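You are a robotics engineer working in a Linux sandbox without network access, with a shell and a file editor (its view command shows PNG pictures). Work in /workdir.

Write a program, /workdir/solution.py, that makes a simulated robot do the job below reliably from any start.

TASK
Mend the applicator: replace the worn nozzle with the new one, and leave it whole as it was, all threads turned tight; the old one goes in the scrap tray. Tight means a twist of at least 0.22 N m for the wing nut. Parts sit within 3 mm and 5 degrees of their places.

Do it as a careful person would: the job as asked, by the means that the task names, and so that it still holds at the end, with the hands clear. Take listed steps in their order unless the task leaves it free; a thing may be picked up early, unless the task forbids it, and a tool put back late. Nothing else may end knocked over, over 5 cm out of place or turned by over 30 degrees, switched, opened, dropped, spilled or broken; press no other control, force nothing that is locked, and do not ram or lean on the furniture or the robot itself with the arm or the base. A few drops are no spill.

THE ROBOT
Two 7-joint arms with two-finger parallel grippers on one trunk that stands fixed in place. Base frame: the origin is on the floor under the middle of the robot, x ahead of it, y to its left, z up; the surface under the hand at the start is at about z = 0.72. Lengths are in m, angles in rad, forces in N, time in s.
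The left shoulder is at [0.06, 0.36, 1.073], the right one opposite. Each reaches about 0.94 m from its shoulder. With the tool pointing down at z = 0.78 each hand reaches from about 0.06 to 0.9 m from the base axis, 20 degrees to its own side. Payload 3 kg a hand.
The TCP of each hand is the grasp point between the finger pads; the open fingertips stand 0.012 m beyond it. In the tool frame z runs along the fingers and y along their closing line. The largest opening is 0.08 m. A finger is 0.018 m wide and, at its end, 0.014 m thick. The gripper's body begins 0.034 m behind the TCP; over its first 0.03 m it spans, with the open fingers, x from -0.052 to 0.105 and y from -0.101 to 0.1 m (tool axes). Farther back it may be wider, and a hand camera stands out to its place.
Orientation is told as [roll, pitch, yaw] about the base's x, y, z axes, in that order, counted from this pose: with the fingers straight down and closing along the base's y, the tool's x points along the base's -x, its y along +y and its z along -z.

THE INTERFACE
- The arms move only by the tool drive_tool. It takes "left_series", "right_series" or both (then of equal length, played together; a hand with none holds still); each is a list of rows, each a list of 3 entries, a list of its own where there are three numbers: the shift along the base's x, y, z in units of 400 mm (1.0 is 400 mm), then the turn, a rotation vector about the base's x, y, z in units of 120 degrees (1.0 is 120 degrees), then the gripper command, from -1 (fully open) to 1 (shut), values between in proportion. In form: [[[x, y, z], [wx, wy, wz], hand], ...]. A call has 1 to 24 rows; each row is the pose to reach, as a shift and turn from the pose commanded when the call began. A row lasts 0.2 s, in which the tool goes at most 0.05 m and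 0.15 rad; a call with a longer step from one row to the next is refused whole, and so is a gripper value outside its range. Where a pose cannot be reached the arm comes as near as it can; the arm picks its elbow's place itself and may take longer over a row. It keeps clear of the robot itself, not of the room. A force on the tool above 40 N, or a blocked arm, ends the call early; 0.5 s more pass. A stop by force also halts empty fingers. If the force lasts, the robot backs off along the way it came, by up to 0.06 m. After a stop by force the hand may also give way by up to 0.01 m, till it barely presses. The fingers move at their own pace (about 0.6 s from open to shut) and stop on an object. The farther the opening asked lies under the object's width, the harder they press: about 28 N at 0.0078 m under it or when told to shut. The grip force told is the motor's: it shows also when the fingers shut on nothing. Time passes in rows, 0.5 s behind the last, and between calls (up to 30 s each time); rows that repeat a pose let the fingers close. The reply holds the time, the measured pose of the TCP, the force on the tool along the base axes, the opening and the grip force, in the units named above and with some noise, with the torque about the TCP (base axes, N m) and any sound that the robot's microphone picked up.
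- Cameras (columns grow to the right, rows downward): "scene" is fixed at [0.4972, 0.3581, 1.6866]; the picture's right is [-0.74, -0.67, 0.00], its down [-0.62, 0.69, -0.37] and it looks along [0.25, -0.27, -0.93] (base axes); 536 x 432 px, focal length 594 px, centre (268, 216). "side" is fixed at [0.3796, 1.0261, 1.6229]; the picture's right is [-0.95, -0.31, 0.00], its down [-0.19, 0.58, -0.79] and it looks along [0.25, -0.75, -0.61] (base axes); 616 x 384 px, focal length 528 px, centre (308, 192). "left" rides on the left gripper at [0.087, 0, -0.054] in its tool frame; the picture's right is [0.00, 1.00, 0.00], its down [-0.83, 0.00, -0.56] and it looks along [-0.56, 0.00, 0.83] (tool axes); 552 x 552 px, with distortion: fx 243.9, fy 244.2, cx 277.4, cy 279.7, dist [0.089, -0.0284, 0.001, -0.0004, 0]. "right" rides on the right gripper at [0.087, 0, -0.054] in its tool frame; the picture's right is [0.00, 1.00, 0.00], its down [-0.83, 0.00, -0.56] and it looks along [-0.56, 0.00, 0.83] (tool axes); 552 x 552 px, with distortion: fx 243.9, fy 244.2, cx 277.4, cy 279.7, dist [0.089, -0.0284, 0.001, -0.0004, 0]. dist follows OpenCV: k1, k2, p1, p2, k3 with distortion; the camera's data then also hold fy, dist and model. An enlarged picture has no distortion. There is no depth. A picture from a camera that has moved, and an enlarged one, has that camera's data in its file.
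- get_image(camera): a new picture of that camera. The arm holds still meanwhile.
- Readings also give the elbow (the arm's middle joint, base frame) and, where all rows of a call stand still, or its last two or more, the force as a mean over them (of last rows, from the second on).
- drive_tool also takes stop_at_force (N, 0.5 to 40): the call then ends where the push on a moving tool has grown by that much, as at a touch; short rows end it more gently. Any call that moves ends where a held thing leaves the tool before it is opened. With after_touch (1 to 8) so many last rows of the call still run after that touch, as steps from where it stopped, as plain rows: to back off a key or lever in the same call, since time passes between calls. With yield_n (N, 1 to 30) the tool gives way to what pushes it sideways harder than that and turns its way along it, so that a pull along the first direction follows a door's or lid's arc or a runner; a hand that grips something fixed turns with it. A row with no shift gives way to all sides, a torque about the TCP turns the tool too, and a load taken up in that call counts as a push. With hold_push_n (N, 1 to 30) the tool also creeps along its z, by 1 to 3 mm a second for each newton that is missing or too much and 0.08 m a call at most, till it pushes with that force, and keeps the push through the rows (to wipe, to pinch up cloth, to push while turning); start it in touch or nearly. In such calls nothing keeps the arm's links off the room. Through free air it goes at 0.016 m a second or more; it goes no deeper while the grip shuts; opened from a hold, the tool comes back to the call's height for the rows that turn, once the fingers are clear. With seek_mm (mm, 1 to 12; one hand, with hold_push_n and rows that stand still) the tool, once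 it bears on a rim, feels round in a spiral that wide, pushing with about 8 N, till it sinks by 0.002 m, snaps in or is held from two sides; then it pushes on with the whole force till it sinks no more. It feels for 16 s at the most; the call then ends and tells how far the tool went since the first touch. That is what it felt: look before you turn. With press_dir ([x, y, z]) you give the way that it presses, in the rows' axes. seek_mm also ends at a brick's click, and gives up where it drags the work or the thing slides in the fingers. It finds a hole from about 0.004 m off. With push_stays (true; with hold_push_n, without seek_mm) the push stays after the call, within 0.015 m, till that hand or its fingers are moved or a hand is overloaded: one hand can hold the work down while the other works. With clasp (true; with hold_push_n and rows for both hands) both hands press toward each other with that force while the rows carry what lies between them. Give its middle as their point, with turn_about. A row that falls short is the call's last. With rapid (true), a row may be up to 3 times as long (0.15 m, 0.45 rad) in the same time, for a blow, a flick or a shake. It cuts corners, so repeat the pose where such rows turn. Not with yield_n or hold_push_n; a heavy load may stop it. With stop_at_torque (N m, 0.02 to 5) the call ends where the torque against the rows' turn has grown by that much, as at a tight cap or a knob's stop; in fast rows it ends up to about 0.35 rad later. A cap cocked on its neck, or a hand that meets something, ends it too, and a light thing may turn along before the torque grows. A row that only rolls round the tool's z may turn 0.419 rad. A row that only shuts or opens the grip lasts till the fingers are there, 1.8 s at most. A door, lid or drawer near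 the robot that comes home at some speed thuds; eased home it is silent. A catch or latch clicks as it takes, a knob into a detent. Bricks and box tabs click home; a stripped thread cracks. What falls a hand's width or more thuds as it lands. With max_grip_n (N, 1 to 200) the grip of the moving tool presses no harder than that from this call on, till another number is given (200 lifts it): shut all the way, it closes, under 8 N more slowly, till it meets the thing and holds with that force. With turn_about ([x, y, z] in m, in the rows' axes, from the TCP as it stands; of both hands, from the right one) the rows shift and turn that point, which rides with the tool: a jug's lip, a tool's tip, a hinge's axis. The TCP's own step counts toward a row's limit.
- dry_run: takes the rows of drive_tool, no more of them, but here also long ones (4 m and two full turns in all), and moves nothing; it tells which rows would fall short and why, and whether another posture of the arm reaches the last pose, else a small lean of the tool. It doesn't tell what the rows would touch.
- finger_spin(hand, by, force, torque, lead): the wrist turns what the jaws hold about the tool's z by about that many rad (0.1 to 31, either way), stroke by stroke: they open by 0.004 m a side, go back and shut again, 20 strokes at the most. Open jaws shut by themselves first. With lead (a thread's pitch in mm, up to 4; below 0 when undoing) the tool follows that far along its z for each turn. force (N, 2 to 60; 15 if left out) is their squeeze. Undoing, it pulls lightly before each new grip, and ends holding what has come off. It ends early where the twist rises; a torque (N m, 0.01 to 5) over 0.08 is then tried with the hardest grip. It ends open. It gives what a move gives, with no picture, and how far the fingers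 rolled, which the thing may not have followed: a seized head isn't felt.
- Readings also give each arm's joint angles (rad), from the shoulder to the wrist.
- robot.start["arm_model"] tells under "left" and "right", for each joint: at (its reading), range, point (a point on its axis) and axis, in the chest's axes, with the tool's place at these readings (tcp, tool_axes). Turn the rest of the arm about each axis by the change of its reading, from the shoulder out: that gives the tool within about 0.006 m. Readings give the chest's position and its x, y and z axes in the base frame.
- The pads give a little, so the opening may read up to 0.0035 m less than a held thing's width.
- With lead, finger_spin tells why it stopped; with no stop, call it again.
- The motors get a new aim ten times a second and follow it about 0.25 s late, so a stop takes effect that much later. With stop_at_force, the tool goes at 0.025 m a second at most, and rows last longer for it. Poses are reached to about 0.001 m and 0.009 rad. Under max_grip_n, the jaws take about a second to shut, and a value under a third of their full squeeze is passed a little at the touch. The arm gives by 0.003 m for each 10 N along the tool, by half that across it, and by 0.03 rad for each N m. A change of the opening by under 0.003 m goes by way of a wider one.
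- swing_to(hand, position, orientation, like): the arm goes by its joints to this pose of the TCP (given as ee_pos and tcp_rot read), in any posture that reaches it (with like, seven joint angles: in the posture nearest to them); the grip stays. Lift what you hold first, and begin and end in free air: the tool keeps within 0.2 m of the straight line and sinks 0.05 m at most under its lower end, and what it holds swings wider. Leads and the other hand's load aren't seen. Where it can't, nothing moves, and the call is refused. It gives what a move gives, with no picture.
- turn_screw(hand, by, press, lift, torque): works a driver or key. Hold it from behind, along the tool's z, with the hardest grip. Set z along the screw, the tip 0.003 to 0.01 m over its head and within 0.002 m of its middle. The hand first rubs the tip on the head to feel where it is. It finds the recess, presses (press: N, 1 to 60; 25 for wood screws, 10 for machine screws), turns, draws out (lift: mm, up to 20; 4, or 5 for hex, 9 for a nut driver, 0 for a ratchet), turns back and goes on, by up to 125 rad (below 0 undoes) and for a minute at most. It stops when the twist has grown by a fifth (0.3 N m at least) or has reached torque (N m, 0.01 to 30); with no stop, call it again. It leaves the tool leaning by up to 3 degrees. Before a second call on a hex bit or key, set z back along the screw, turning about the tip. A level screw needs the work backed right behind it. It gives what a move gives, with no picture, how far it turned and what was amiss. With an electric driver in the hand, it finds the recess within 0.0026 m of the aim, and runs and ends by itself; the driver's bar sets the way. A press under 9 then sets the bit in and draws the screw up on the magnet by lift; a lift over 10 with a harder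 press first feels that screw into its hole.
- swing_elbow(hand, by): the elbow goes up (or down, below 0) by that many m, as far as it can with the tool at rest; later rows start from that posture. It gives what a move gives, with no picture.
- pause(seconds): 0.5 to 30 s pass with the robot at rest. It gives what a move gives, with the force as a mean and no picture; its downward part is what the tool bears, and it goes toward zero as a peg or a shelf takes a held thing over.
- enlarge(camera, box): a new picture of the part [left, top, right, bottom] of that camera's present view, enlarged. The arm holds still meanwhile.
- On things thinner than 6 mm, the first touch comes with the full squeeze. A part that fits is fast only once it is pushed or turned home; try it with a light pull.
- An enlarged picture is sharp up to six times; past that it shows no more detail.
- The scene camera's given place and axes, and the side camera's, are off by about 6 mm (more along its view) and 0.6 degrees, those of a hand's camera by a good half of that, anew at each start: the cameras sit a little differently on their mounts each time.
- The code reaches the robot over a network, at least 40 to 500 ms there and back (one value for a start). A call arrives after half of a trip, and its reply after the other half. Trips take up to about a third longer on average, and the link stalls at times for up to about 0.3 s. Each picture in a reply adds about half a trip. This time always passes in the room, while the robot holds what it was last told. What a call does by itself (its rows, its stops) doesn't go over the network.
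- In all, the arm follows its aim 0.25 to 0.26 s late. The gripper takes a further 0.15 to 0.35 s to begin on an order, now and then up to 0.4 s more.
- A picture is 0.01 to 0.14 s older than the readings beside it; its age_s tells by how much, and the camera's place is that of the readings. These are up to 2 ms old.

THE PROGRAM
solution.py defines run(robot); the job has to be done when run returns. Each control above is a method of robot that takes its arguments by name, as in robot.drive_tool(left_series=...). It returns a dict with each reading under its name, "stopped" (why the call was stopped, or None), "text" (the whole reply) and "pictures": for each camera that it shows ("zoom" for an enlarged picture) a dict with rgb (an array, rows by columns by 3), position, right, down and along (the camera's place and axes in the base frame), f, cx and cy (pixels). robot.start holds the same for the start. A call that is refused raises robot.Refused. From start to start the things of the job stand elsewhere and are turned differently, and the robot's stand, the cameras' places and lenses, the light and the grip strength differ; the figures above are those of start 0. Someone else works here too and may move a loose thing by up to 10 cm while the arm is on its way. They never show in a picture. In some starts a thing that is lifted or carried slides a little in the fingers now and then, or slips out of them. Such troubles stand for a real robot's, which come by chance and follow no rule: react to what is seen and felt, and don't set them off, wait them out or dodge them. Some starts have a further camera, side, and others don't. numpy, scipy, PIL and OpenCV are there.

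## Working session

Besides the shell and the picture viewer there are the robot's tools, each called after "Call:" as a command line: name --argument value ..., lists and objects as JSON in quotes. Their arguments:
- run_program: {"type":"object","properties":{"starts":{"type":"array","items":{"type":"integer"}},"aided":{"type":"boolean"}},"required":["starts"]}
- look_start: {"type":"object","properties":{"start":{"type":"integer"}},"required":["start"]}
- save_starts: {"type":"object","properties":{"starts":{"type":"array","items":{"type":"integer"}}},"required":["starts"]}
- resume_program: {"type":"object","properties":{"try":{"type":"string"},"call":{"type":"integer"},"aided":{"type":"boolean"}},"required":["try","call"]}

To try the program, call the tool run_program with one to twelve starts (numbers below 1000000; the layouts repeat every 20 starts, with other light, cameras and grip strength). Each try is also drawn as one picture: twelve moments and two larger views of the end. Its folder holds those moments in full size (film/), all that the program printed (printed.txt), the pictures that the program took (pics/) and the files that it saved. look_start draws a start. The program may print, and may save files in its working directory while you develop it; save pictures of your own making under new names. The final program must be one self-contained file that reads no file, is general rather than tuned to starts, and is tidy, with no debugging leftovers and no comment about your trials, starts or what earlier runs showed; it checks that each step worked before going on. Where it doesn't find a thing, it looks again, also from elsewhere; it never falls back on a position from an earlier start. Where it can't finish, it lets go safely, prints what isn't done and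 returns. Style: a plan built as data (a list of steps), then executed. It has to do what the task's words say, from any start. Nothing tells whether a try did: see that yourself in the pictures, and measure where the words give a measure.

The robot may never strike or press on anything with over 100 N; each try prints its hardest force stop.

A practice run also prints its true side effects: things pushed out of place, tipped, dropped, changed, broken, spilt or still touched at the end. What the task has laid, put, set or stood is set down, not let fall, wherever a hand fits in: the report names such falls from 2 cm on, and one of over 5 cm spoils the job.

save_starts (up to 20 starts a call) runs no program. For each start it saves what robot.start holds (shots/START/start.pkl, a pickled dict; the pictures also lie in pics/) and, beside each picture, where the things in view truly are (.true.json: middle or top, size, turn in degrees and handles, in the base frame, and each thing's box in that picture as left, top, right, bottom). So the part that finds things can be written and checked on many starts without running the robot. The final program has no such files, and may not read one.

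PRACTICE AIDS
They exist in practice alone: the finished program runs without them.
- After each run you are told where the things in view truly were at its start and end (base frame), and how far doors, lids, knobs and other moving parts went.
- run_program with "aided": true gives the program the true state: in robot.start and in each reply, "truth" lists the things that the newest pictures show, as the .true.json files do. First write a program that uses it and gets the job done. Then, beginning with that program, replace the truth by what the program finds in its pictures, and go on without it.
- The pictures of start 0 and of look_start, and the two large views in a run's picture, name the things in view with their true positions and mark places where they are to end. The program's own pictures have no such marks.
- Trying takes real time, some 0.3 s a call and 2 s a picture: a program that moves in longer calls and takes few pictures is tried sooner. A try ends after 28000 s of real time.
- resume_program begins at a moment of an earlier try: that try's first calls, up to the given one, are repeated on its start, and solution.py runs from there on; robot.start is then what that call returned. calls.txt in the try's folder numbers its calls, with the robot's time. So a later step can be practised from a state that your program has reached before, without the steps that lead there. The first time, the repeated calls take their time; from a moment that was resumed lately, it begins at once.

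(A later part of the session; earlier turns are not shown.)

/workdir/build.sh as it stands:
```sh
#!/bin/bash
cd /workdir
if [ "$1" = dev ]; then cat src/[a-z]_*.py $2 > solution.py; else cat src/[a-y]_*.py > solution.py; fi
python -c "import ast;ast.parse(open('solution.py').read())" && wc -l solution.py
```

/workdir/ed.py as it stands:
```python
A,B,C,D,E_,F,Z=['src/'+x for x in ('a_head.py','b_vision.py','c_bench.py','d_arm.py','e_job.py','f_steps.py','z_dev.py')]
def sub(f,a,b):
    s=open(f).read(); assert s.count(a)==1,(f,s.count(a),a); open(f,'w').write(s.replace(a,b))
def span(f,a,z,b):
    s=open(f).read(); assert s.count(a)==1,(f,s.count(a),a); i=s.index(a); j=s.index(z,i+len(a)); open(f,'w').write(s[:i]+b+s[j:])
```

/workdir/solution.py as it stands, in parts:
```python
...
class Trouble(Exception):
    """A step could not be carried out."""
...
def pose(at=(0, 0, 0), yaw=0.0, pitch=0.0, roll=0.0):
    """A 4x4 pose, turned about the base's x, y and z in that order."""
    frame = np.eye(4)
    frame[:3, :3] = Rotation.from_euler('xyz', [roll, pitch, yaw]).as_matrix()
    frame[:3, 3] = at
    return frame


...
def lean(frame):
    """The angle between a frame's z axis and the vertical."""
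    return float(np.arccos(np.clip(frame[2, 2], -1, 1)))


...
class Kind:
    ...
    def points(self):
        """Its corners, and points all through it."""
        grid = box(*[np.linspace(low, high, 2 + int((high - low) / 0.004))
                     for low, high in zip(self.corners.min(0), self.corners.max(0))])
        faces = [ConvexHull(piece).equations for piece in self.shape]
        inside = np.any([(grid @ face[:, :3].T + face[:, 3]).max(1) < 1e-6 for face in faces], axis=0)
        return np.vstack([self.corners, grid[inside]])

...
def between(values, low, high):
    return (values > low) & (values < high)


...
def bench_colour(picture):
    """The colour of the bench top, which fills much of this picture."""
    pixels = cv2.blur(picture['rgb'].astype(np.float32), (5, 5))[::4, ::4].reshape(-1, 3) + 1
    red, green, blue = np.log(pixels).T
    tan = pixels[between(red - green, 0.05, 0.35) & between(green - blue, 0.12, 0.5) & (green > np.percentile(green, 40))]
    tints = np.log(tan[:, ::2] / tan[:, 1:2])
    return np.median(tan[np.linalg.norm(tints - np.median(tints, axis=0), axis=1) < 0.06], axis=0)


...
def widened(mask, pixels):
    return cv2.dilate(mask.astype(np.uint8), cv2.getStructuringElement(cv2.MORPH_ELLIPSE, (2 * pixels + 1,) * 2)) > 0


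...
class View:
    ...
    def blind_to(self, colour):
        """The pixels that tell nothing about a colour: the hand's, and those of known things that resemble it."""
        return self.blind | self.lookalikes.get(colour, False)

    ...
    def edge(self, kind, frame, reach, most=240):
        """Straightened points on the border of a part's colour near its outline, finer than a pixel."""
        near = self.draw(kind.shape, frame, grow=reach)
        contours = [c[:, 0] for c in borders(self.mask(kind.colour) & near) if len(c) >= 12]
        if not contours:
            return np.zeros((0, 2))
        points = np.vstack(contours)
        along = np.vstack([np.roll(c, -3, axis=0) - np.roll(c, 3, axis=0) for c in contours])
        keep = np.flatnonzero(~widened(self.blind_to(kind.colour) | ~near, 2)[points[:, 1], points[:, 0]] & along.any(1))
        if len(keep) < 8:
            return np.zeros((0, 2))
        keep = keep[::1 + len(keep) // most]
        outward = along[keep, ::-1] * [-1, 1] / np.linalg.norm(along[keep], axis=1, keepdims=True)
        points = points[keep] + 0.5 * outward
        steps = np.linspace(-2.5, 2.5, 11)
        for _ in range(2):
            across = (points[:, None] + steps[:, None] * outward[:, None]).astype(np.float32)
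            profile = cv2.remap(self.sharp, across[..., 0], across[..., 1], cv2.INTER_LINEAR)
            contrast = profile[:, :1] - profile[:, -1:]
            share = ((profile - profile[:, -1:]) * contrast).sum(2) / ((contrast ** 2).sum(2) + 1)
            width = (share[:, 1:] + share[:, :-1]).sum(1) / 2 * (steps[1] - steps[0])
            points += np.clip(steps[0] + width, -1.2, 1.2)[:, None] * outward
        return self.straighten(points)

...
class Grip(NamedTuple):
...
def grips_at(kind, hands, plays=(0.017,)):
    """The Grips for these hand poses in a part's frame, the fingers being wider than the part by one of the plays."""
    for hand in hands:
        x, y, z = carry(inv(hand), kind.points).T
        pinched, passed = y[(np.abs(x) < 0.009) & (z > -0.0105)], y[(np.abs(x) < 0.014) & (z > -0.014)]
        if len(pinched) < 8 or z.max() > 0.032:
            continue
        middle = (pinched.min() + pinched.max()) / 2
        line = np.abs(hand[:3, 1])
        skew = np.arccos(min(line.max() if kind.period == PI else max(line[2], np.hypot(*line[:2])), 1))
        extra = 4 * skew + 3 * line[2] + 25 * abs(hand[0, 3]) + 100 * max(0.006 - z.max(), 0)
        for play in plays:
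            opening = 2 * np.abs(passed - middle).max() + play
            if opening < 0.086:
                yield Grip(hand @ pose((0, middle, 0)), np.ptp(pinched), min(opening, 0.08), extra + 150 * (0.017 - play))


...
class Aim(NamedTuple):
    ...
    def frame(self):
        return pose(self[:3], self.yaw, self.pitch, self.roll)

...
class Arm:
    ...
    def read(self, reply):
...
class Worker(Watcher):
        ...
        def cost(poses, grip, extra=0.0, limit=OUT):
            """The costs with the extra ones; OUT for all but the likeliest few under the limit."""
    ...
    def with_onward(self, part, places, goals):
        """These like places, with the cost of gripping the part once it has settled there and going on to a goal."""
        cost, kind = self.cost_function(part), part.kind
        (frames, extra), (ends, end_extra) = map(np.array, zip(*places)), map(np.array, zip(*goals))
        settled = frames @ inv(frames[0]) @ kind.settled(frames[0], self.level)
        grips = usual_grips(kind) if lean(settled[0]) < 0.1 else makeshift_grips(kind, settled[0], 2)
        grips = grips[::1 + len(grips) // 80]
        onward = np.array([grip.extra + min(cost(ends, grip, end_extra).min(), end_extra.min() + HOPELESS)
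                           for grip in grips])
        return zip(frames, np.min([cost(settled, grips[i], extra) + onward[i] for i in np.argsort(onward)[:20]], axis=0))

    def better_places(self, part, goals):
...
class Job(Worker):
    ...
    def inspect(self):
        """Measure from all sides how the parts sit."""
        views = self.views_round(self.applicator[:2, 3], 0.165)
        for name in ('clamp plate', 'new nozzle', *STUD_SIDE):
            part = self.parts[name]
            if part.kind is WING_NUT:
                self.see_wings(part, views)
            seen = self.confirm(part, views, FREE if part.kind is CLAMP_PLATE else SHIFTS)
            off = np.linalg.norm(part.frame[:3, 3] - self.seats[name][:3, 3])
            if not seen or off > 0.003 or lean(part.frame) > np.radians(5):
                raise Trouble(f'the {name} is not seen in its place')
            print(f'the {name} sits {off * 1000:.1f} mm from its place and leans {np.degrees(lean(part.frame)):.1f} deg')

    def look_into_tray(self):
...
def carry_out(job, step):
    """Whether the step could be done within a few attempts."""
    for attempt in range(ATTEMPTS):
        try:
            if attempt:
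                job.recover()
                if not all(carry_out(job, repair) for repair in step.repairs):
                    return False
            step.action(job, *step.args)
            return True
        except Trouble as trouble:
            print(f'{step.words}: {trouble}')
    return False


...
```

```bash
cd /workdir && python - <<'E'
exec(open('ed.py').read())
sub(B,"""    tan = pixels[between(red - green, 0.05, 0.35) & between(green - blue, 0.12, 0.5) & (green > np.percentile(green, 40))]
""","""    lit = green > np.percentile(green, 40)
    tan = pixels[lit & between(red - green, 0.05, 0.35) & between(green - blue, 0.12, 0.5)]
""")
sub(B,"""        keep = np.flatnonzero(~widened(self.blind_to(kind.colour) | ~near, 2)[points[:, 1], points[:, 0]] & along.any(1))
""","""        cut_off = widened(self.blind_to(kind.colour) | ~near, 2)
        keep = np.flatnonzero(~cut_off[points[:, 1], points[:, 0]] & along.any(1))
""")
sub(C,"""                yield Grip(hand @ pose((0, middle, 0)), np.ptp(pinched), min(opening, 0.08), extra + 150 * (0.017 - play))
""","""                narrow = 150 * (0.017 - play)
                yield Grip(hand @ pose((0, middle, 0)), np.ptp(pinched), min(opening, 0.08), extra + narrow)
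""")
sub(E_,"""        return zip(frames, np.min([cost(settled, grips[i], extra) + onward[i] for i in np.argsort(onward)[:20]], axis=0))
""","""        totals = [cost(settled, grips[i], extra) + onward[i] for i in np.argsort(onward)[:20]]
        return zip(frames, np.min(totals, axis=0))
""")
sub(F,"""            off = np.linalg.norm(part.frame[:3, 3] - self.seats[name][:3, 3])
            if not seen or off > 0.003 or lean(part.frame) > np.radians(5):
                raise Trouble(f'the {name} is not seen in its place')
            print(f'the {name} sits {off * 1000:.1f} mm from its place and leans {np.degrees(lean(part.frame)):.1f} deg')
""","""            off, tilt = np.linalg.norm(part.frame[:3, 3] - self.seats[name][:3, 3]), np.degrees(lean(part.frame))
            if not seen or off > 0.003 or tilt > 5:
                raise Trouble(f'the {name} is not seen in its place')
            print(f'the {name} sits {off * 1000:.1f} mm from its place and leans {tilt:.1f} degrees')
""")
sub(F,"""        except Trouble as trouble:
            print(f'{step.words}: {trouble}')""","""        except (Trouble, ValueError) as trouble:    # ValueError: a fit or a choice had nothing to work on
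            print(f'{step.words}: {trouble}')""")
E
./build.sh; awk 'length>120' solution.py; cp solution.py fallback_v2.py
```

```text
1812 solution.py
```

Call:
run_program --starts '[56,57,58,59,60,61,62,63,66,67,71,73]'

```text
start 56: the program ran to its end; ended at 889 s after 391 calls; force stops 0; side effects: none; picture: runs/035_start56/film.png
truly, at the start (base frame, m): new nozzle middle [0.792, -0.027, 0.75], turned -123.0 degrees; clamp plate middle [0.735, 0.2, 0.794], turned -90.0 degrees; wing nut middle [0.735, 0.256, 0.813], turned -90.0 degrees; wing nut middle [0.735, 0.144, 0.813], turned -90.0 degrees; worn nozzle middle [0.735, 0.2, 0.803], turned -90.0 degrees; scrap top [0.64, -0.127, 0.724], turned -78.0 degrees; scrap tray middle [0.64, -0.127, 0.735], turned -78.0 degrees; green plug middle [0.621, 0.345, 0.727], turned 1.0 degrees; blue plug middle [0.657, 0.405, 0.727], turned 1.0 degrees; red plug middle [0.693, 0.345, 0.727], turned 1.0 degrees; white plug middle [0.729, 0.405, 0.727], turned 1.0 degrees
truly, at the end (base frame, m): new nozzle middle [0.735, 0.2, 0.803], turned -142.0 degrees; clamp plate middle [0.735, 0.199, 0.794], turned -91.0 degrees; wing nut middle [0.735, 0.256, 0.813], turned 45.0 degrees; wing nut middle [0.735, 0.144, 0.813], turned 25.0 degrees; worn nozzle middle [0.641, -0.128, 0.754], turned -90.0 degrees; scrap top [0.64, -0.127, 0.724], turned -78.0 degrees; green plug middle [0.621, 0.345, 0.727], turned 1.0 degrees; blue plug middle [0.657, 0.405, 0.727], turned 1.0 degrees; red plug middle [0.693, 0.345, 0.727], turned 1.0 degrees; white plug middle [0.729, 0.405, 0.727], turned 1.0 degrees
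done: move the right arm out of the way
done: survey the bench
done: find room for the parts
done: unscrew the left nut and put it aside
done: unscrew the right nut and put it aside
done: put the clamp plate aside
done: put the worn nozzle in the scrap tray
done: fit the new nozzle
done: fit the clamp plate
done: start the left nut on its stud
done: run the left nut down
done: start the right nut on its stud
done: run the right nut down
the right nut is tight: it bore 0.69 N m (0.22 asked)
done: tighten the right nut
the left nut is tight: it bore 0.78 N m (0.22 asked)
done: tighten the left nut
the right nut is tight: it bore 0.85 N m (0.22 asked)
done: try the right nut again
the clamp plate sits 1.3 mm from its place and leans 0.1 degrees
the new nozzle sits 0.4 mm from its place and leans 0.0 degrees
the left nut sits 1.6 mm from its place and leans 0.0 degrees
the right nut sits 0.8 mm from its place and leans 0.0 degrees
done: inspect the applicator
done: look into the scrap tray

start 57: the program ran to its end; ended at 841 s after 355 calls; force stops 0; side effects: none; picture: runs/035_start57/film.png
truly, at the start (base frame, m): new nozzle middle [0.611, 0.075, 0.75], turned -125.0 degrees; clamp plate middle [0.735, 0.2, 0.794], turned -90.0 degrees; wing nut middle [0.735, 0.256, 0.813], turned -90.0 degrees; wing nut middle [0.735, 0.144, 0.813], turned -90.0 degrees; worn nozzle middle [0.735, 0.2, 0.803], turned -90.0 degrees; scrap top [0.715, -0.156, 0.724], turned -90.0 degrees; green plug middle [0.621, 0.345, 0.727], turned 1.0 degrees; blue plug middle [0.657, 0.405, 0.727], turned 1.0 degrees; red plug middle [0.693, 0.345, 0.727], turned 1.0 degrees; white plug middle [0.729, 0.405, 0.727], turned 1.0 degrees; scrap tray middle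 [0.715, -0.156, 0.735], turned -90.0 degrees
truly, at the end (base frame, m): new nozzle middle [0.736, 0.201, 0.803], turned -146.0 degrees; clamp plate middle [0.736, 0.2, 0.794], turned -90.0 degrees; wing nut middle [0.735, 0.256, 0.813], turned 49.0 degrees; wing nut middle [0.735, 0.144, 0.813], turned 19.0 degrees; worn nozzle middle [0.717, -0.157, 0.754], turned -90.0 degrees; scrap top [0.715, -0.156, 0.724], turned -90.0 degrees; green plug middle [0.621, 0.345, 0.727], turned 1.0 degrees; blue plug middle [0.657, 0.405, 0.727], turned 1.0 degrees; red plug middle [0.693, 0.345, 0.727], turned 1.0 degrees; white plug middle [0.729, 0.405, 0.727], turned 1.0 degrees
done: move the right arm out of the way
done: survey the bench
done: find room for the parts
done: unscrew the left nut and put it aside
done: unscrew the right nut and put it aside
done: put the clamp plate aside
done: put the worn nozzle in the scrap tray
done: fit the new nozzle
done: fit the clamp plate
done: start the left nut on its stud
done: run the left nut down
done: start the right nut on its stud
done: run the right nut down
the right nut is tight: it bore 0.92 N m (0.22 asked)
done: tighten the right nut
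the left nut is tight: it bore 0.82 N m (0.22 asked)
done: tighten the left nut
the right nut is tight: it bore 1.02 N m (0.22 asked)
done: try the right nut again
the clamp plate sits 1.0 mm from its place and leans 0.4 degrees
the new nozzle sits 1.2 mm from its place and leans 0.0 degrees
the left nut sits 1.1 mm from its place and leans 0.0 degrees
the right nut sits 0.7 mm from its place and leans 0.0 degrees
done: inspect the applicator
done: look into the scrap tray

start 58: the program ran to its end; ended at 1007 s after 432 calls; force stops 0; side effects: none; picture: runs/035_start58/film.png
truly, at the start (base frame, m): new nozzle middle [0.594, -0.059, 0.75], turned -165.0 degrees; clamp plate middle [0.735, 0.2, 0.794], turned -90.0 degrees; wing nut middle [0.735, 0.256, 0.813], turned -90.0 degrees; wing nut middle [0.735, 0.144, 0.813], turned -90.0 degrees; worn nozzle middle [0.735, 0.2, 0.803], turned -90.0 degrees; scrap top [0.745, -0.109, 0.724], turned -80.0 degrees; scrap tray middle [0.745, -0.109, 0.735], turned -80.0 degrees; green plug middle [0.621, 0.345, 0.727], turned 1.0 degrees; blue plug middle [0.657, 0.405, 0.727], turned 1.0 degrees; red plug middle [0.693, 0.345, 0.727], turned 1.0 degrees
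truly, at the end (base frame, m): new nozzle middle [0.736, 0.2, 0.803], turned -169.0 degrees; clamp plate middle [0.736, 0.2, 0.794], turned -90.0 degrees; wing nut middle [0.735, 0.256, 0.813], turned 43.0 degrees; wing nut middle [0.735, 0.144, 0.813], turned 31.0 degrees; worn nozzle middle [0.747, -0.109, 0.754], turned -90.0 degrees; scrap top [0.745, -0.109, 0.724], turned -80.0 degrees; green plug middle [0.621, 0.345, 0.727], turned 1.0 degrees; blue plug middle [0.657, 0.405, 0.727], turned 1.0 degrees; red plug middle [0.693, 0.345, 0.727], turned 1.0 degrees; white plug middle [0.729, 0.405, 0.727], turned 1.0 degrees
done: move the right arm out of the way
done: survey the bench
done: find room for the parts
done: unscrew the left nut and put it aside
done: unscrew the right nut and put it aside
done: put the clamp plate aside
done: put the worn nozzle in the scrap tray
done: fit the new nozzle
fit the clamp plate: a move was stopped (stopped in row 14 (left hand): the held thing left the tool; the commanded pose is now the measured one)
the clamp plate slipped out of the fingers
done: fit the clamp plate
done: start the left nut on its stud
done: run the left nut down
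done: start the right nut on its stud
done: run the right nut down
the right nut is tight: it bore 0.68 N m (0.22 asked)
done: tighten the right nut
the left nut is tight: it bore 0.85 N m (0.22 asked)
done: tighten the left nut
the right nut is tight: it bore 0.86 N m (0.22 asked)
done: try the right nut again
the clamp plate sits 0.5 mm from its place and leans 0.5 degrees
the new nozzle sits 1.4 mm from its place and leans 0.0 degrees
the left nut sits 1.2 mm from its place and leans 0.0 degrees
the right nut sits 0.3 mm from its place and leans 0.0 degrees
done: inspect the applicator
done: look into the scrap tray

start 59: the program ran to its end; ended at 950 s after 400 calls; force stops 0; side effects: none; picture: runs/035_start59/film.png
truly, at the start (base frame, m): new nozzle middle [0.638, 0.048, 0.75], turned -44.0 degrees; clamp plate middle [0.735, 0.2, 0.794], turned -90.0 degrees; wing nut middle [0.735, 0.256, 0.813], turned -90.0 degrees; wing nut middle [0.735, 0.144, 0.813], turned -90.0 degrees; worn nozzle middle [0.735, 0.2, 0.803], turned -90.0 degrees; scrap top [0.674, -0.119, 0.724], turned 69.0 degrees; green plug middle [0.621, 0.345, 0.727], turned 1.0 degrees; scrap tray middle [0.674, -0.119, 0.735], turned 69.0 degrees; blue plug middle [0.657, 0.405, 0.727], turned 1.0 degrees; red plug middle [0.693, 0.345, 0.727], turned 1.0 degrees; white plug middle [0.729, 0.405, 0.727], turned 1.0 degrees
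truly, at the end (base frame, m): new nozzle middle [0.735, 0.2, 0.803], turned -60.0 degrees; clamp plate middle [0.736, 0.201, 0.794], turned -90.0 degrees; wing nut middle [0.735, 0.256, 0.813], turned 57.0 degrees; wing nut middle [0.735, 0.144, 0.813], turned 13.0 degrees; worn nozzle middle [0.664, -0.112, 0.754], turned -30.0 degrees; scrap top [0.674, -0.119, 0.724], turned 69.0 degrees; green plug middle [0.621, 0.345, 0.727], turned 1.0 degrees; blue plug middle [0.657, 0.405, 0.727], turned 1.0 degrees; red plug middle [0.693, 0.345, 0.727], turned 1.0 degrees; white plug middle [0.729, 0.405, 0.727], turned 1.0 degrees
done: move the right arm out of the way
done: survey the bench
done: find room for the parts
done: unscrew the left nut and put it aside
done: unscrew the right nut and put it aside
done: put the clamp plate aside
done: put the worn nozzle in the scrap tray
done: fit the new nozzle
done: fit the clamp plate
done: start the left nut on its stud
done: run the left nut down
done: start the right nut on its stud
done: run the right nut down
the right nut is tight: it bore 0.83 N m (0.22 asked)
done: tighten the right nut
the left nut is tight: it bore 0.82 N m (0.22 asked)
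done: tighten the left nut
the right nut is tight: it bore 0.81 N m (0.22 asked)
done: try the right nut again
the clamp plate sits 1.2 mm from its place and leans 0.6 degrees
the new nozzle sits 0.6 mm from its place and leans 0.0 degrees
the left nut sits 0.7 mm from its place and leans 0.0 degrees
the right nut sits 1.0 mm from its place and leans 0.0 degrees
done: inspect the applicator
done: look into the scrap tray

start 60: the program ran to its end; ended at 923 s after 430 calls; force stops 0; side effects: none; picture: runs/035_start60/film.png
truly, at the start (base frame, m): new nozzle middle [0.615, 0.142, 0.75], turned -66.0 degrees; clamp plate middle [0.735, 0.25, 0.794], turned -90.0 degrees; wing nut middle [0.735, 0.306, 0.813], turned -90.0 degrees; wing nut middle [0.735, 0.194, 0.813], turned -90.0 degrees; worn nozzle middle [0.735, 0.25, 0.803], turned -90.0 degrees; scrap top [0.768, 0.086, 0.724], turned 143.0 degrees; green plug middle [0.621, 0.395, 0.727], turned 1.0 degrees; blue plug middle [0.657, 0.455, 0.727], turned 1.0 degrees; red plug middle [0.693, 0.395, 0.727], turned 1.0 degrees; scrap tray middle [0.768, 0.086, 0.735], turned 143.0 degrees; white plug middle [0.729, 0.455, 0.727], turned 1.0 degrees
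truly, at the end (base frame, m): new nozzle middle [0.735, 0.25, 0.803], turned -81.0 degrees; clamp plate middle [0.736, 0.25, 0.794], turned -90.0 degrees; wing nut middle [0.735, 0.306, 0.813], turned 55.0 degrees; wing nut middle [0.735, 0.194, 0.813], turned 19.0 degrees; worn nozzle middle [0.769, 0.085, 0.754], turned -60.0 degrees; scrap top [0.768, 0.086, 0.724], turned 143.0 degrees; green plug middle [0.621, 0.395, 0.727], turned 1.0 degrees; red plug middle [0.693, 0.395, 0.727], turned 1.0 degrees; blue plug middle [0.657, 0.455, 0.727], turned 1.0 degrees; white plug middle [0.729, 0.455, 0.727], turned 1.0 degrees
done: move the right arm out of the way
done: survey the bench
done: find room for the parts
done: unscrew the left nut and put it aside
done: unscrew the right nut and put it aside
done: put the clamp plate aside
done: put the worn nozzle in the scrap tray
done: fit the new nozzle
fit the clamp plate: a move was stopped (stopped in row 11 (left hand): the held thing left the tool; the commanded pose is now the measured one)
the clamp plate slipped out of the fingers
done: fit the clamp plate
done: start the left nut on its stud
done: run the left nut down
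done: start the right nut on its stud
done: run the right nut down
the right nut is tight: it bore 0.94 N m (0.22 asked)
done: tighten the right nut
the left nut is tight: it bore 0.68 N m (0.22 asked)
done: tighten the left nut
the right nut is tight: it bore 1.06 N m (0.22 asked)
done: try the right nut again
the clamp plate sits 0.8 mm from its place and leans 0.1 degrees
the new nozzle sits 0.9 mm from its place and leans 0.0 degrees
the left nut sits 0.9 mm from its place and leans 0.0 degrees
the right nut sits 1.0 mm from its place and leans 0.0 degrees
done: inspect the applicator
done: look into the scrap tray

start 61: the program ran to its end; ended at 805 s after 374 calls; force stops 0; side effects: none; picture: runs/035_start61/film.png
truly, at the start (base frame, m): new nozzle middle [0.671, 0.253, 0.75], turned 94.0 degrees; clamp plate middle [0.735, 0.25, 0.794], turned -90.0 degrees; wing nut middle [0.735, 0.306, 0.813], turned -90.0 degrees; wing nut middle [0.735, 0.194, 0.813], turned -90.0 degrees; worn nozzle middle [0.735, 0.25, 0.803], turned -90.0 degrees; scrap top [0.718, -0.011, 0.724], turned -116.0 degrees; scrap tray middle [0.718, -0.011, 0.735], turned -116.0 degrees; green plug middle [0.621, 0.395, 0.727], turned 1.0 degrees; blue plug middle [0.657, 0.455, 0.727], turned 1.0 degrees; red plug middle [0.693, 0.395, 0.727], turned 1.0 degrees
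truly, at the end (base frame, m): new nozzle middle [0.735, 0.25, 0.803], turned 45.0 degrees; clamp plate middle [0.735, 0.25, 0.794], turned -89.0 degrees; wing nut middle [0.735, 0.306, 0.813], turned 61.0 degrees; wing nut middle [0.735, 0.194, 0.813], turned 21.0 degrees; worn nozzle middle [0.719, -0.013, 0.754], turned -90.0 degrees; scrap top [0.718, -0.011, 0.724], turned -116.0 degrees; green plug middle [0.621, 0.395, 0.727], turned 1.0 degrees; red plug middle [0.693, 0.395, 0.727], turned 1.0 degrees; blue plug middle [0.657, 0.455, 0.727], turned 1.0 degrees; white plug middle [0.729, 0.455, 0.727], turned 1.0 degrees
done: move the right arm out of the way
done: survey the bench
done: find room for the parts
done: unscrew the left nut and put it aside
done: unscrew the right nut and put it aside
done: put the clamp plate aside
done: put the worn nozzle in the scrap tray
done: fit the new nozzle
done: fit the clamp plate
done: start the left nut on its stud
done: run the left nut down
done: start the right nut on its stud
done: run the right nut down
the right nut is tight: it bore 0.82 N m (0.22 asked)
done: tighten the right nut
the left nut is tight: it bore 0.72 N m (0.22 asked)
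done: tighten the left nut
the right nut is tight: it bore 0.93 N m (0.22 asked)
done: try the right nut again
the clamp plate sits 1.1 mm from its place and leans 0.4 degrees
the new nozzle sits 0.6 mm from its place and leans 0.0 degrees
the left nut sits 0.8 mm from its place and leans 0.0 degrees
the right nut sits 0.7 mm from its place and leans 0.0 degrees
done: inspect the applicator
done: look into the scrap tray

start 62: the program ran to its end; ended at 1250 s after 445 calls; force stops 0; side effects: none; picture: runs/035_start62/film.png
truly, at the start (base frame, m): new nozzle middle [0.604, 0.245, 0.75], turned 86.0 degrees; clamp plate middle [0.735, 0.25, 0.794], turned -90.0 degrees; wing nut middle [0.735, 0.306, 0.813], turned -90.0 degrees; wing nut middle [0.735, 0.194, 0.813], turned -90.0 degrees; worn nozzle middle [0.735, 0.25, 0.803], turned -90.0 degrees; scrap top [0.615, -0.032, 0.724], turned -73.0 degrees; green plug middle [0.621, 0.395, 0.727], turned 1.0 degrees; scrap tray middle [0.615, -0.032, 0.735], turned -73.0 degrees; blue plug middle [0.657, 0.455, 0.727], turned 1.0 degrees
truly, at the end (base frame, m): new nozzle middle [0.734, 0.249, 0.803], turned 169.0 degrees; clamp plate middle [0.734, 0.249, 0.794], turned -90.0 degrees; wing nut middle [0.735, 0.306, 0.813], turned 60.0 degrees; wing nut middle [0.735, 0.194, 0.813], turned 30.0 degrees; worn nozzle middle [0.615, -0.031, 0.754], turned -75.0 degrees; scrap top [0.615, -0.032, 0.724], turned -73.0 degrees; green plug middle [0.621, 0.395, 0.727], turned 1.0 degrees; red plug middle [0.693, 0.395, 0.727], turned 1.0 degrees; blue plug middle [0.657, 0.455, 0.727], turned 1.0 degrees; white plug middle [0.729, 0.455, 0.727], turned 1.0 degrees
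done: move the right arm out of the way
done: survey the bench
done: find room for the parts
done: unscrew the left nut and put it aside
done: unscrew the right nut and put it aside
done: put the clamp plate aside
done: put the worn nozzle in the scrap tray
fit the new nozzle: a move was stopped (stopped in row 9 (left hand): the held thing left the tool; the commanded pose is now the measured one)
the new nozzle slipped out of the fingers
done: fit the new nozzle
done: fit the clamp plate
done: start the left nut on its stud
done: run the left nut down
done: start the right nut on its stud
done: run the right nut down
the right nut is tight: it bore 0.73 N m (0.22 asked)
done: tighten the right nut
the left nut is tight: it bore 0.66 N m (0.22 asked)
done: tighten the left nut
the right nut is tight: it bore 0.88 N m (0.22 asked)
done: try the right nut again
the clamp plate sits 1.4 mm from its place and leans 0.1 degrees
the new nozzle sits 1.2 mm from its place and leans 0.0 degrees
the left nut sits 1.2 mm from its place and leans 0.0 degrees
the right nut sits 1.4 mm from its place and leans 0.0 degrees
done: inspect the applicator
done: look into the scrap tray

start 63: the program ran to its end; ended at 921 s after 407 calls; force stops 0; side effects: none; picture: runs/035_start63/film.png
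truly, at the start (base frame, m): new nozzle middle [0.599, 0.075, 0.75], turned -39.0 degrees; clamp plate middle [0.735, 0.2, 0.794], turned -90.0 degrees; wing nut middle [0.735, 0.256, 0.813], turned -90.0 degrees; wing nut middle [0.735, 0.144, 0.813], turned -90.0 degrees; worn nozzle middle [0.735, 0.2, 0.803], turned -90.0 degrees; scrap top [0.738, -0.128, 0.724], turned -78.0 degrees; scrap tray middle [0.738, -0.128, 0.735], turned -78.0 degrees; green plug middle [0.621, 0.345, 0.727], turned 1.0 degrees; blue plug middle [0.657, 0.405, 0.727], turned 1.0 degrees; red plug middle [0.693, 0.345, 0.727], turned 1.0 degrees
truly, at the end (base frame, m): new nozzle middle [0.735, 0.201, 0.803], turned -55.0 degrees; clamp plate middle [0.736, 0.201, 0.794], turned -90.0 degrees; wing nut middle [0.735, 0.256, 0.813], turned 48.0 degrees; wing nut middle [0.735, 0.144, 0.813], turned 18.0 degrees; worn nozzle middle [0.74, -0.127, 0.754], turned -75.0 degrees; scrap top [0.738, -0.128, 0.724], turned -78.0 degrees; green plug middle [0.621, 0.345, 0.727], turned 1.0 degrees; blue plug middle [0.657, 0.405, 0.727], turned 1.0 degrees; red plug middle [0.693, 0.345, 0.727], turned 1.0 degrees; white plug middle [0.729, 0.405, 0.727], turned 1.0 degrees
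done: move the right arm out of the way
done: survey the bench
done: find room for the parts
done: unscrew the left nut and put it aside
unscrew the right nut and put it aside: a move was stopped (stopped in row 1 (left hand): the held thing left the tool; the commanded pose is now the measured one)
the right nut slipped out of the fingers
done: unscrew the right nut and put it aside
done: put the clamp plate aside
done: put the worn nozzle in the scrap tray
done: fit the new nozzle
done: fit the clamp plate
done: start the left nut on its stud
done: run the left nut down
done: start the right nut on its stud
done: run the right nut down
the right nut is tight: it bore 0.68 N m (0.22 asked)
done: tighten the right nut
the left nut is tight: it bore 0.69 N m (0.22 asked)
done: tighten the left nut
the right nut is tight: it bore 0.86 N m (0.22 asked)
done: try the right nut again
the clamp plate sits 1.3 mm from its place and leans 0.6 degrees
the new nozzle sits 0.7 mm from its place and leans 0.0 degrees
the left nut sits 0.9 mm from its place and leans 0.0 degrees
the right nut sits 0.9 mm from its place and leans 0.0 degrees
done: inspect the applicator
done: look into the scrap tray

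start 66: the program ran to its end; ended at 930 s after 395 calls; force stops 0; side effects: none; picture: runs/035_start66/film.png
truly, at the start (base frame, m): new nozzle middle [0.656, 0.097, 0.75], turned 133.0 degrees; clamp plate middle [0.735, 0.15, 0.794], turned -90.0 degrees; wing nut middle [0.735, 0.206, 0.813], turned -90.0 degrees; wing nut middle [0.735, 0.094, 0.813], turned -90.0 degrees; worn nozzle middle [0.735, 0.15, 0.803], turned -90.0 degrees; scrap top [0.748, -0.143, 0.724], turned -132.0 degrees; green plug middle [0.621, 0.295, 0.727], turned 1.0 degrees; blue plug middle [0.657, 0.355, 0.727], turned 1.0 degrees; scrap tray middle [0.748, -0.143, 0.735], turned -132.0 degrees; red plug middle [0.693, 0.295, 0.727], turned 1.0 degrees; white plug middle [0.729, 0.355, 0.727], turned 1.0 degrees
truly, at the end (base frame, m): new nozzle middle [0.736, 0.15, 0.803], turned 102.0 degrees; clamp plate middle [0.735, 0.149, 0.794], turned -90.0 degrees; wing nut middle [0.735, 0.206, 0.813], turned -128.0 degrees; wing nut middle [0.735, 0.094, 0.813], turned 20.0 degrees; worn nozzle middle [0.739, -0.137, 0.754], turned -75.0 degrees; scrap top [0.748, -0.143, 0.724], turned -132.0 degrees; green plug middle [0.621, 0.295, 0.727], turned 1.0 degrees; red plug middle [0.693, 0.295, 0.727], turned 1.0 degrees; white plug middle [0.729, 0.355, 0.727], turned 1.0 degrees
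done: move the right arm out of the way
done: survey the bench
done: find room for the parts
done: unscrew the left nut and put it aside
done: unscrew the right nut and put it aside
done: put the clamp plate aside
done: put the worn nozzle in the scrap tray
done: fit the new nozzle
done: fit the clamp plate
done: start the left nut on its stud
done: run the left nut down
done: start the right nut on its stud
done: run the right nut down
the right nut is tight: it bore 0.74 N m (0.22 asked)
done: tighten the right nut
the left nut is tight: it bore 0.67 N m (0.22 asked)
done: tighten the left nut
the right nut is tight: it bore 0.74 N m (0.22 asked)
done: try the right nut again
the clamp plate sits 1.0 mm from its place and leans 0.4 degrees
the new nozzle sits 0.5 mm from its place and leans 0.0 degrees
the left nut sits 0.4 mm from its place and leans 0.0 degrees
the right nut sits 1.3 mm from its place and leans 0.0 degrees
done: inspect the applicator
done: look into the scrap tray

start 67: the program ran to its end; ended at 820 s after 355 calls; force stops 0; side effects: none; picture: runs/035_start67/film.png
truly, at the start (base frame, m): new nozzle middle [0.609, 0.202, 0.75], turned 147.0 degrees; clamp plate middle [0.735, 0.15, 0.794], turned -90.0 degrees; wing nut middle [0.735, 0.206, 0.813], turned -90.0 degrees; wing nut middle [0.735, 0.094, 0.813], turned -90.0 degrees; worn nozzle middle [0.735, 0.15, 0.803], turned -90.0 degrees; scrap top [0.707, -0.003, 0.724], turned 63.0 degrees; green plug middle [0.621, 0.295, 0.727], turned 1.0 degrees; blue plug middle [0.657, 0.355, 0.727], turned 1.0 degrees; red plug middle [0.693, 0.295, 0.727], turned 1.0 degrees; white plug middle [0.729, 0.355, 0.727], turned 1.0 degrees; scrap tray middle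 [0.707, -0.003, 0.735], turned 63.0 degrees
truly, at the end (base frame, m): new nozzle middle [0.735, 0.15, 0.803], turned 113.0 degrees; clamp plate middle [0.734, 0.151, 0.794], turned -90.0 degrees; wing nut middle [0.735, 0.206, 0.813], turned 60.0 degrees; wing nut middle [0.735, 0.094, 0.813], turned 17.0 degrees; worn nozzle middle [0.708, -0.004, 0.754], turned -105.0 degrees; scrap top [0.707, -0.003, 0.724], turned 63.0 degrees; green plug middle [0.621, 0.295, 0.727], turned 1.0 degrees; blue plug middle [0.657, 0.355, 0.727], turned 1.0 degrees; red plug middle [0.693, 0.295, 0.727], turned 1.0 degrees; white plug middle [0.729, 0.355, 0.727], turned 1.0 degrees
done: move the right arm out of the way
done: survey the bench
done: find room for the parts
done: unscrew the left nut and put it aside
done: unscrew the right nut and put it aside
done: put the clamp plate aside
done: put the worn nozzle in the scrap tray
done: fit the new nozzle
done: fit the clamp plate
done: start the left nut on its stud
done: run the left nut down
done: start the right nut on its stud
done: run the right nut down
the right nut is tight: it bore 0.94 N m (0.22 asked)
done: tighten the right nut
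the left nut is tight: it bore 0.69 N m (0.22 asked)
done: tighten the left nut
the right nut is tight: it bore 1.13 N m (0.22 asked)
done: try the right nut again
the clamp plate sits 1.4 mm from its place and leans 0.1 degrees
the new nozzle sits 0.3 mm from its place and leans 0.0 degrees
the left nut sits 0.8 mm from its place and leans 0.0 degrees
the right nut sits 0.8 mm from its place and leans 0.0 degrees
done: inspect the applicator
done: look into the scrap tray

start 71: the program ran to its end; ended at 228 s after 99 calls; force stops 7, the hardest at 49 N; side effects: none; picture: runs/035_start71/film.png
truly, at the start (base frame, m): new nozzle middle [0.821, 0.103, 0.75], turned -131.0 degrees; clamp plate middle [0.735, 0.15, 0.794], turned -90.0 degrees; wing nut middle [0.735, 0.206, 0.813], turned -90.0 degrees; wing nut middle [0.735, 0.094, 0.813], turned -90.0 degrees; worn nozzle middle [0.735, 0.15, 0.803], turned -90.0 degrees; scrap top [0.663, 0.023, 0.724], turned 62.0 degrees; green plug middle [0.621, 0.295, 0.727], turned 1.0 degrees; scrap tray middle [0.663, 0.023, 0.735], turned 62.0 degrees; blue plug middle [0.657, 0.355, 0.727], turned 1.0 degrees; red plug middle [0.693, 0.295, 0.727], turned 1.0 degrees; white plug middle [0.729, 0.355, 0.727], turned 1.0 degrees
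truly, at the end (base frame, m): new nozzle middle [0.821, 0.103, 0.75], turned -131.0 degrees; clamp plate middle [0.735, 0.15, 0.794], turned -90.0 degrees; wing nut middle [0.789, 0.22, 0.729], turned -144.0 degrees; wing nut middle [0.735, 0.094, 0.813], turned -90.0 degrees; worn nozzle middle [0.735, 0.15, 0.804], turned -90.0 degrees; scrap top [0.663, 0.023, 0.724], turned 62.0 degrees; green plug middle [0.621, 0.295, 0.727], turned 1.0 degrees; blue plug middle [0.657, 0.355, 0.727], turned 1.0 degrees; red plug middle [0.693, 0.295, 0.727], turned 1.0 degrees; white plug middle [0.729, 0.355, 0.727], turned 1.0 degrees; scrap tray middle [0.663, 0.023, 0.735], turned 62.0 degrees
done: move the right arm out of the way
done: survey the bench
done: find room for the parts
unscrew the left nut and put it aside: the hand fell short of its aim
unscrew the left nut and put it aside: a move was stopped (stopped in row 3 (left hand): the force on the tool passed its limit at 42 N (the readings are from after the stop); the commanded pose is now the measured one)
unscrew the left nut and put it aside: a move was stopped (stopped in row 14 (left hand): the force on the tool passed its limit at 40 N (the readings are from after the stop); the commanded pose is now the measured one)
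unscrew the left nut and put it aside: a move was stopped (stopped in row 19 (left hand): the force on the tool passed its limit at 40 N (the readings are from after the stop); the commanded pose is now the measured one)
unscrew the left nut and put it aside: a move was stopped (stopped in row 8 (left hand): the force on the tool passed its limit at 40 N (the readings are from after the stop); the commanded pose is now the measured one)
unscrew the left nut and put it aside: a move was stopped (stopped in row 10 (left hand): the force on the tool passed its limit at 44 N (the readings are from after the stop); the commanded pose is now the measured one)
unscrew the left nut and put it aside: a move was stopped (stopped in row 11 (left hand): the force on the tool passed its limit at 46 N (the readings are from after the stop); the commanded pose is now the measured one)
NOT DONE: unscrew the left nut and put it aside; unscrew the right nut and put it aside; put the clamp plate aside; put the worn nozzle in the scrap tray; fit the new nozzle; fit the clamp plate; start the left nut on its stud; run the left nut down; start the right nut on its stud; run the right nut down; tighten the right nut; tighten the left nut; try the right nut again; inspect the applicator; look into the scrap tray

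start 73: the program ran to its end; ended at 853 s after 377 calls; force stops 0; side effects: none; picture: runs/035_start73/film.png
truly, at the start (base frame, m): new nozzle middle [0.863, 0.159, 0.75], turned -174.0 degrees; clamp plate middle [0.735, 0.15, 0.794], turned -90.0 degrees; wing nut middle [0.735, 0.206, 0.813], turned -90.0 degrees; wing nut middle [0.735, 0.094, 0.813], turned -90.0 degrees; worn nozzle middle [0.735, 0.15, 0.803], turned -90.0 degrees; scrap top [0.67, -0.078, 0.724], turned -10.0 degrees; scrap tray middle [0.67, -0.078, 0.735], turned -10.0 degrees; green plug middle [0.621, 0.295, 0.727], turned 1.0 degrees; blue plug middle [0.657, 0.355, 0.727], turned 1.0 degrees; red plug middle [0.693, 0.295, 0.727], turned 1.0 degrees; white plug middle [0.729, 0.355, 0.727], turned 1.0 degrees
truly, at the end (base frame, m): new nozzle middle [0.735, 0.15, 0.803], turned -72.0 degrees; clamp plate middle [0.736, 0.15, 0.794], turned -90.0 degrees; wing nut middle [0.735, 0.206, 0.813], turned 53.0 degrees; wing nut middle [0.735, 0.094, 0.813], turned 9.0 degrees; worn nozzle middle [0.672, -0.077, 0.754], turned -74.0 degrees; scrap top [0.67, -0.078, 0.724], turned -10.0 degrees; green plug middle [0.621, 0.295, 0.727], turned 1.0 degrees; blue plug middle [0.657, 0.355, 0.727], turned 1.0 degrees; red plug middle [0.693, 0.295, 0.727], turned 1.0 degrees; white plug middle [0.729, 0.355, 0.727], turned 1.0 degrees
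done: move the right arm out of the way
done: survey the bench
done: find room for the parts
done: unscrew the left nut and put it aside
done: unscrew the right nut and put it aside
done: put the clamp plate aside
done: put the worn nozzle in the scrap tray
done: fit the new nozzle
done: fit the clamp plate
done: start the left nut on its stud
done: run the left nut down
start the right nut on its stud: the fingers did not close on the right nut as they should
done: start the right nut on its stud
done: run the right nut down
the right nut is tight: it bore 0.85 N m (0.22 asked)
done: tighten the right nut
the left nut is tight: it bore 0.76 N m (0.22 asked)
done: tighten the left nut
the right nut is tight: it bore 0.95 N m (0.22 asked)
done: try the right nut again
the clamp plate sits 0.8 mm from its place and leans 0.3 degrees
the new nozzle sits 0.6 mm from its place and leans 0.0 degrees
the left nut sits 1.1 mm from its place and leans 0.0 degrees
the right nut sits 0.7 mm from its place and leans 0.0 degrees
done: inspect the applicator
done: look into the scrap tray
```

View /workdir/runs/035_start71/film.png

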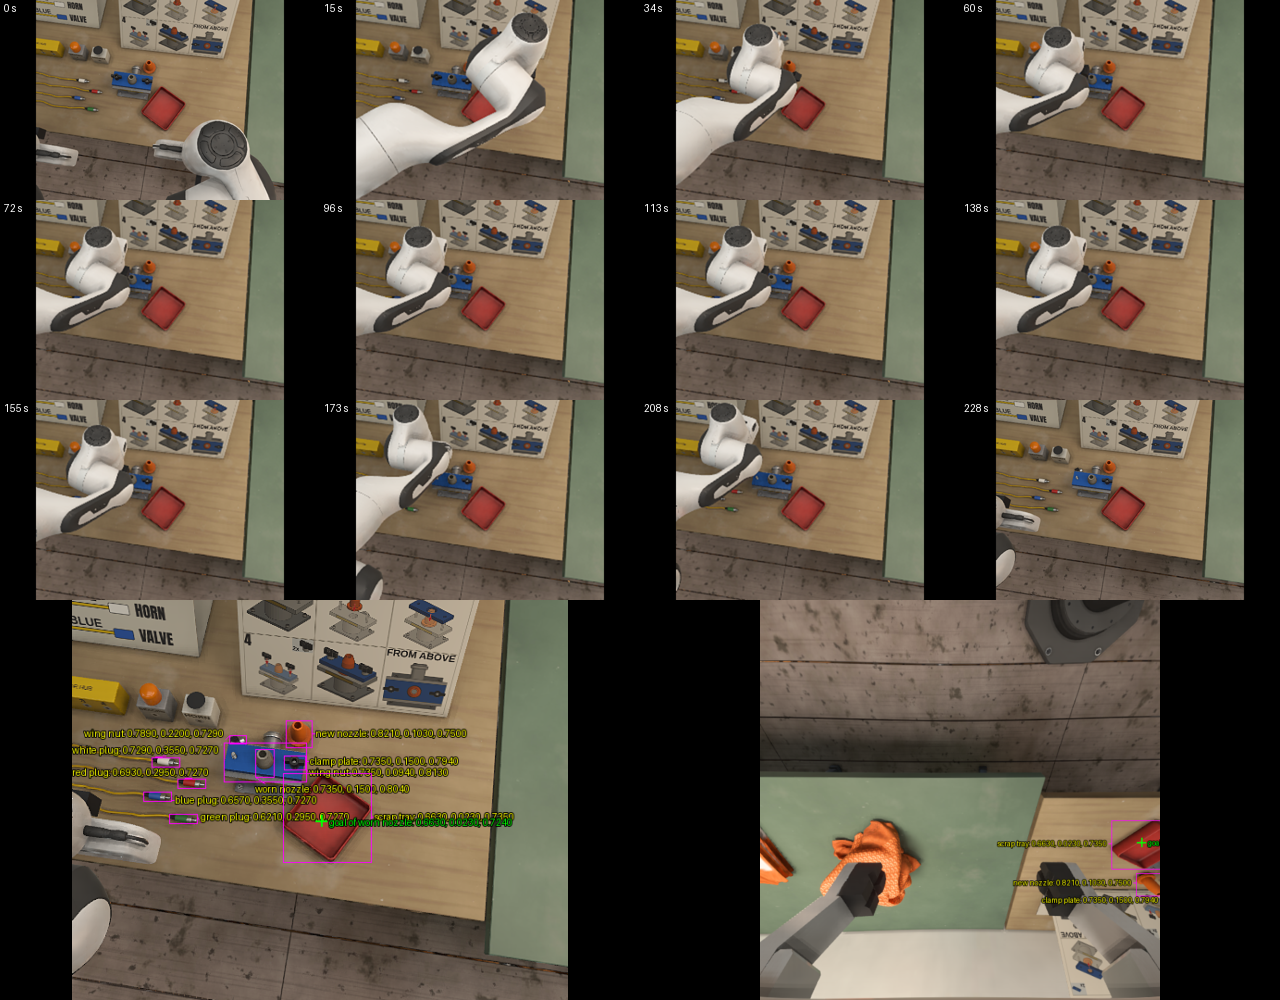

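```bash
cd /workdir && wc -l runs/035_start71/calls.txt && sed -n '26,100p' runs/035_start71/calls.txt | cut -c1-200; ls runs/035_start71/pics | head -50 | tr '\n' ' '
```

```text
99 runs/035_start71/calls.txt
26 39.1 s get_image
27 53.4 s drive_tool
28 56.6 s drive_tool
29 56.7 s get_image
30 57.7 s drive_tool
31 59.5 s drive_tool
32 60.7 s drive_tool
33 63.7 s drive_tool
34 65.6 s drive_tool
35 66.8 s drive_tool
36 71.6 s drive_tool
37 73.8 s drive_tool
38 75.0 s drive_tool
39 79.7 s drive_tool
40 81.8 s drive_tool
41 83.0 s drive_tool
42 87.8 s drive_tool
43 90.1 s drive_tool
44 91.3 s drive_tool
45 96.1 s drive_tool
46 98.3 s drive_tool
47 99.5 s drive_tool
48 104.6 s drive_tool
49 106.8 s drive_tool
50 108.0 s drive_tool
51 112.9 s drive_tool
52 115.1 s drive_tool
53 116.3 s drive_tool
54 121.6 s drive_tool
55 123.8 s drive_tool
56 125.0 s drive_tool
57 129.8 s drive_tool
58 132.1 s drive_tool
59 133.3 s drive_tool
60 138.3 s drive_tool
61 140.5 s drive_tool
62 141.7 s drive_tool
63 146.3 s drive_tool
64 148.5 s drive_tool
65 149.7 s drive_tool
66 154.7 s drive_tool
67 156.9 s drive_tool
68 158.1 s drive_tool
69 162.9 s drive_tool
70 165.2 s drive_tool
71 166.4 s drive_tool
72 168.1 s drive_tool
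73 169.3 s drive_tool
74 172.9 s drive_tool
75 174.4 s drive_tool
76 175.8 s drive_tool
77 179.8 s drive_tool
78 181.0 s drive_tool
79 183.4 s drive_tool
80 184.8 s drive_tool
81 188.2 s drive_tool
82 190.6 s drive_tool
83 191.9 s drive_tool
84 196.3 s drive_tool
85 198.7 s drive_tool
86 200.0 s drive_tool
87 202.1 s drive_tool
88 204.5 s drive_tool
89 205.9 s drive_tool
90 208.4 s drive_tool
91 210.8 s drive_tool
92 212.1 s drive_tool
93 214.8 s drive_tool
94 217.2 s drive_tool
95 219.2 s drive_tool
96 221.7 s drive_tool
97 222.4 s drive_tool
98 223.6 s drive_tool
99 227.6 s drive_tool
000_left.json 000_left.png 000_right.json 000_right.png 000_scene.json 000_scene.png 000_side.json 000_side.png 004_left.json 004_left.png 006_left.json 006_left.png 008_left.json 008_left.png 011_left.json 011_left.png 013_left.json 013_left.png 015_left.json 015_left.png 018_left.json 018_left.png 020_left.json 020_left.png 023_left.json 023_left.png 029_left.json 029_left.png 031_left.json 031_left.png 035_left.json 035_left.png 
```

```bash
cd /workdir && cat > exp/first.py <<'E'
STOP_AFTER='find room for the parts'
E
./build.sh dev exp/first.py
```

```text
1946 solution.py
```

Call:
run_program --starts '[71]' --aided true

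```text
start 71: the program ran to its end; ended at 52 s after 27 calls; force stops 0; side effects: none; picture: runs/036_start71/film.png
truly, at the start (base frame, m): new nozzle middle [0.821, 0.103, 0.75], turned -131.0 degrees; clamp plate middle [0.735, 0.15, 0.794], turned -90.0 degrees; wing nut middle [0.735, 0.206, 0.813], turned -90.0 degrees; wing nut middle [0.735, 0.094, 0.813], turned -90.0 degrees; worn nozzle middle [0.735, 0.15, 0.803], turned -90.0 degrees; scrap top [0.663, 0.023, 0.724], turned 62.0 degrees; green plug middle [0.621, 0.295, 0.727], turned 1.0 degrees; scrap tray middle [0.663, 0.023, 0.735], turned 62.0 degrees; blue plug middle [0.657, 0.355, 0.727], turned 1.0 degrees; red plug middle [0.693, 0.295, 0.727], turned 1.0 degrees; white plug middle [0.729, 0.355, 0.727], turned 1.0 degrees
truly, at the end (base frame, m): new nozzle middle [0.821, 0.103, 0.75], turned -131.0 degrees; clamp plate middle [0.735, 0.15, 0.794], turned -90.0 degrees; wing nut middle [0.735, 0.206, 0.813], turned -90.0 degrees; wing nut middle [0.735, 0.094, 0.813], turned -90.0 degrees; worn nozzle middle [0.735, 0.15, 0.803], turned -90.0 degrees; scrap top [0.663, 0.023, 0.724], turned 62.0 degrees; green plug middle [0.621, 0.295, 0.727], turned 1.0 degrees; blue plug middle [0.657, 0.355, 0.727], turned 1.0 degrees; red plug middle [0.693, 0.295, 0.727], turned 1.0 degrees; white plug middle [0.729, 0.355, 0.727], turned 1.0 degrees; scrap tray middle [0.663, 0.023, 0.735], turned 62.0 degrees
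```

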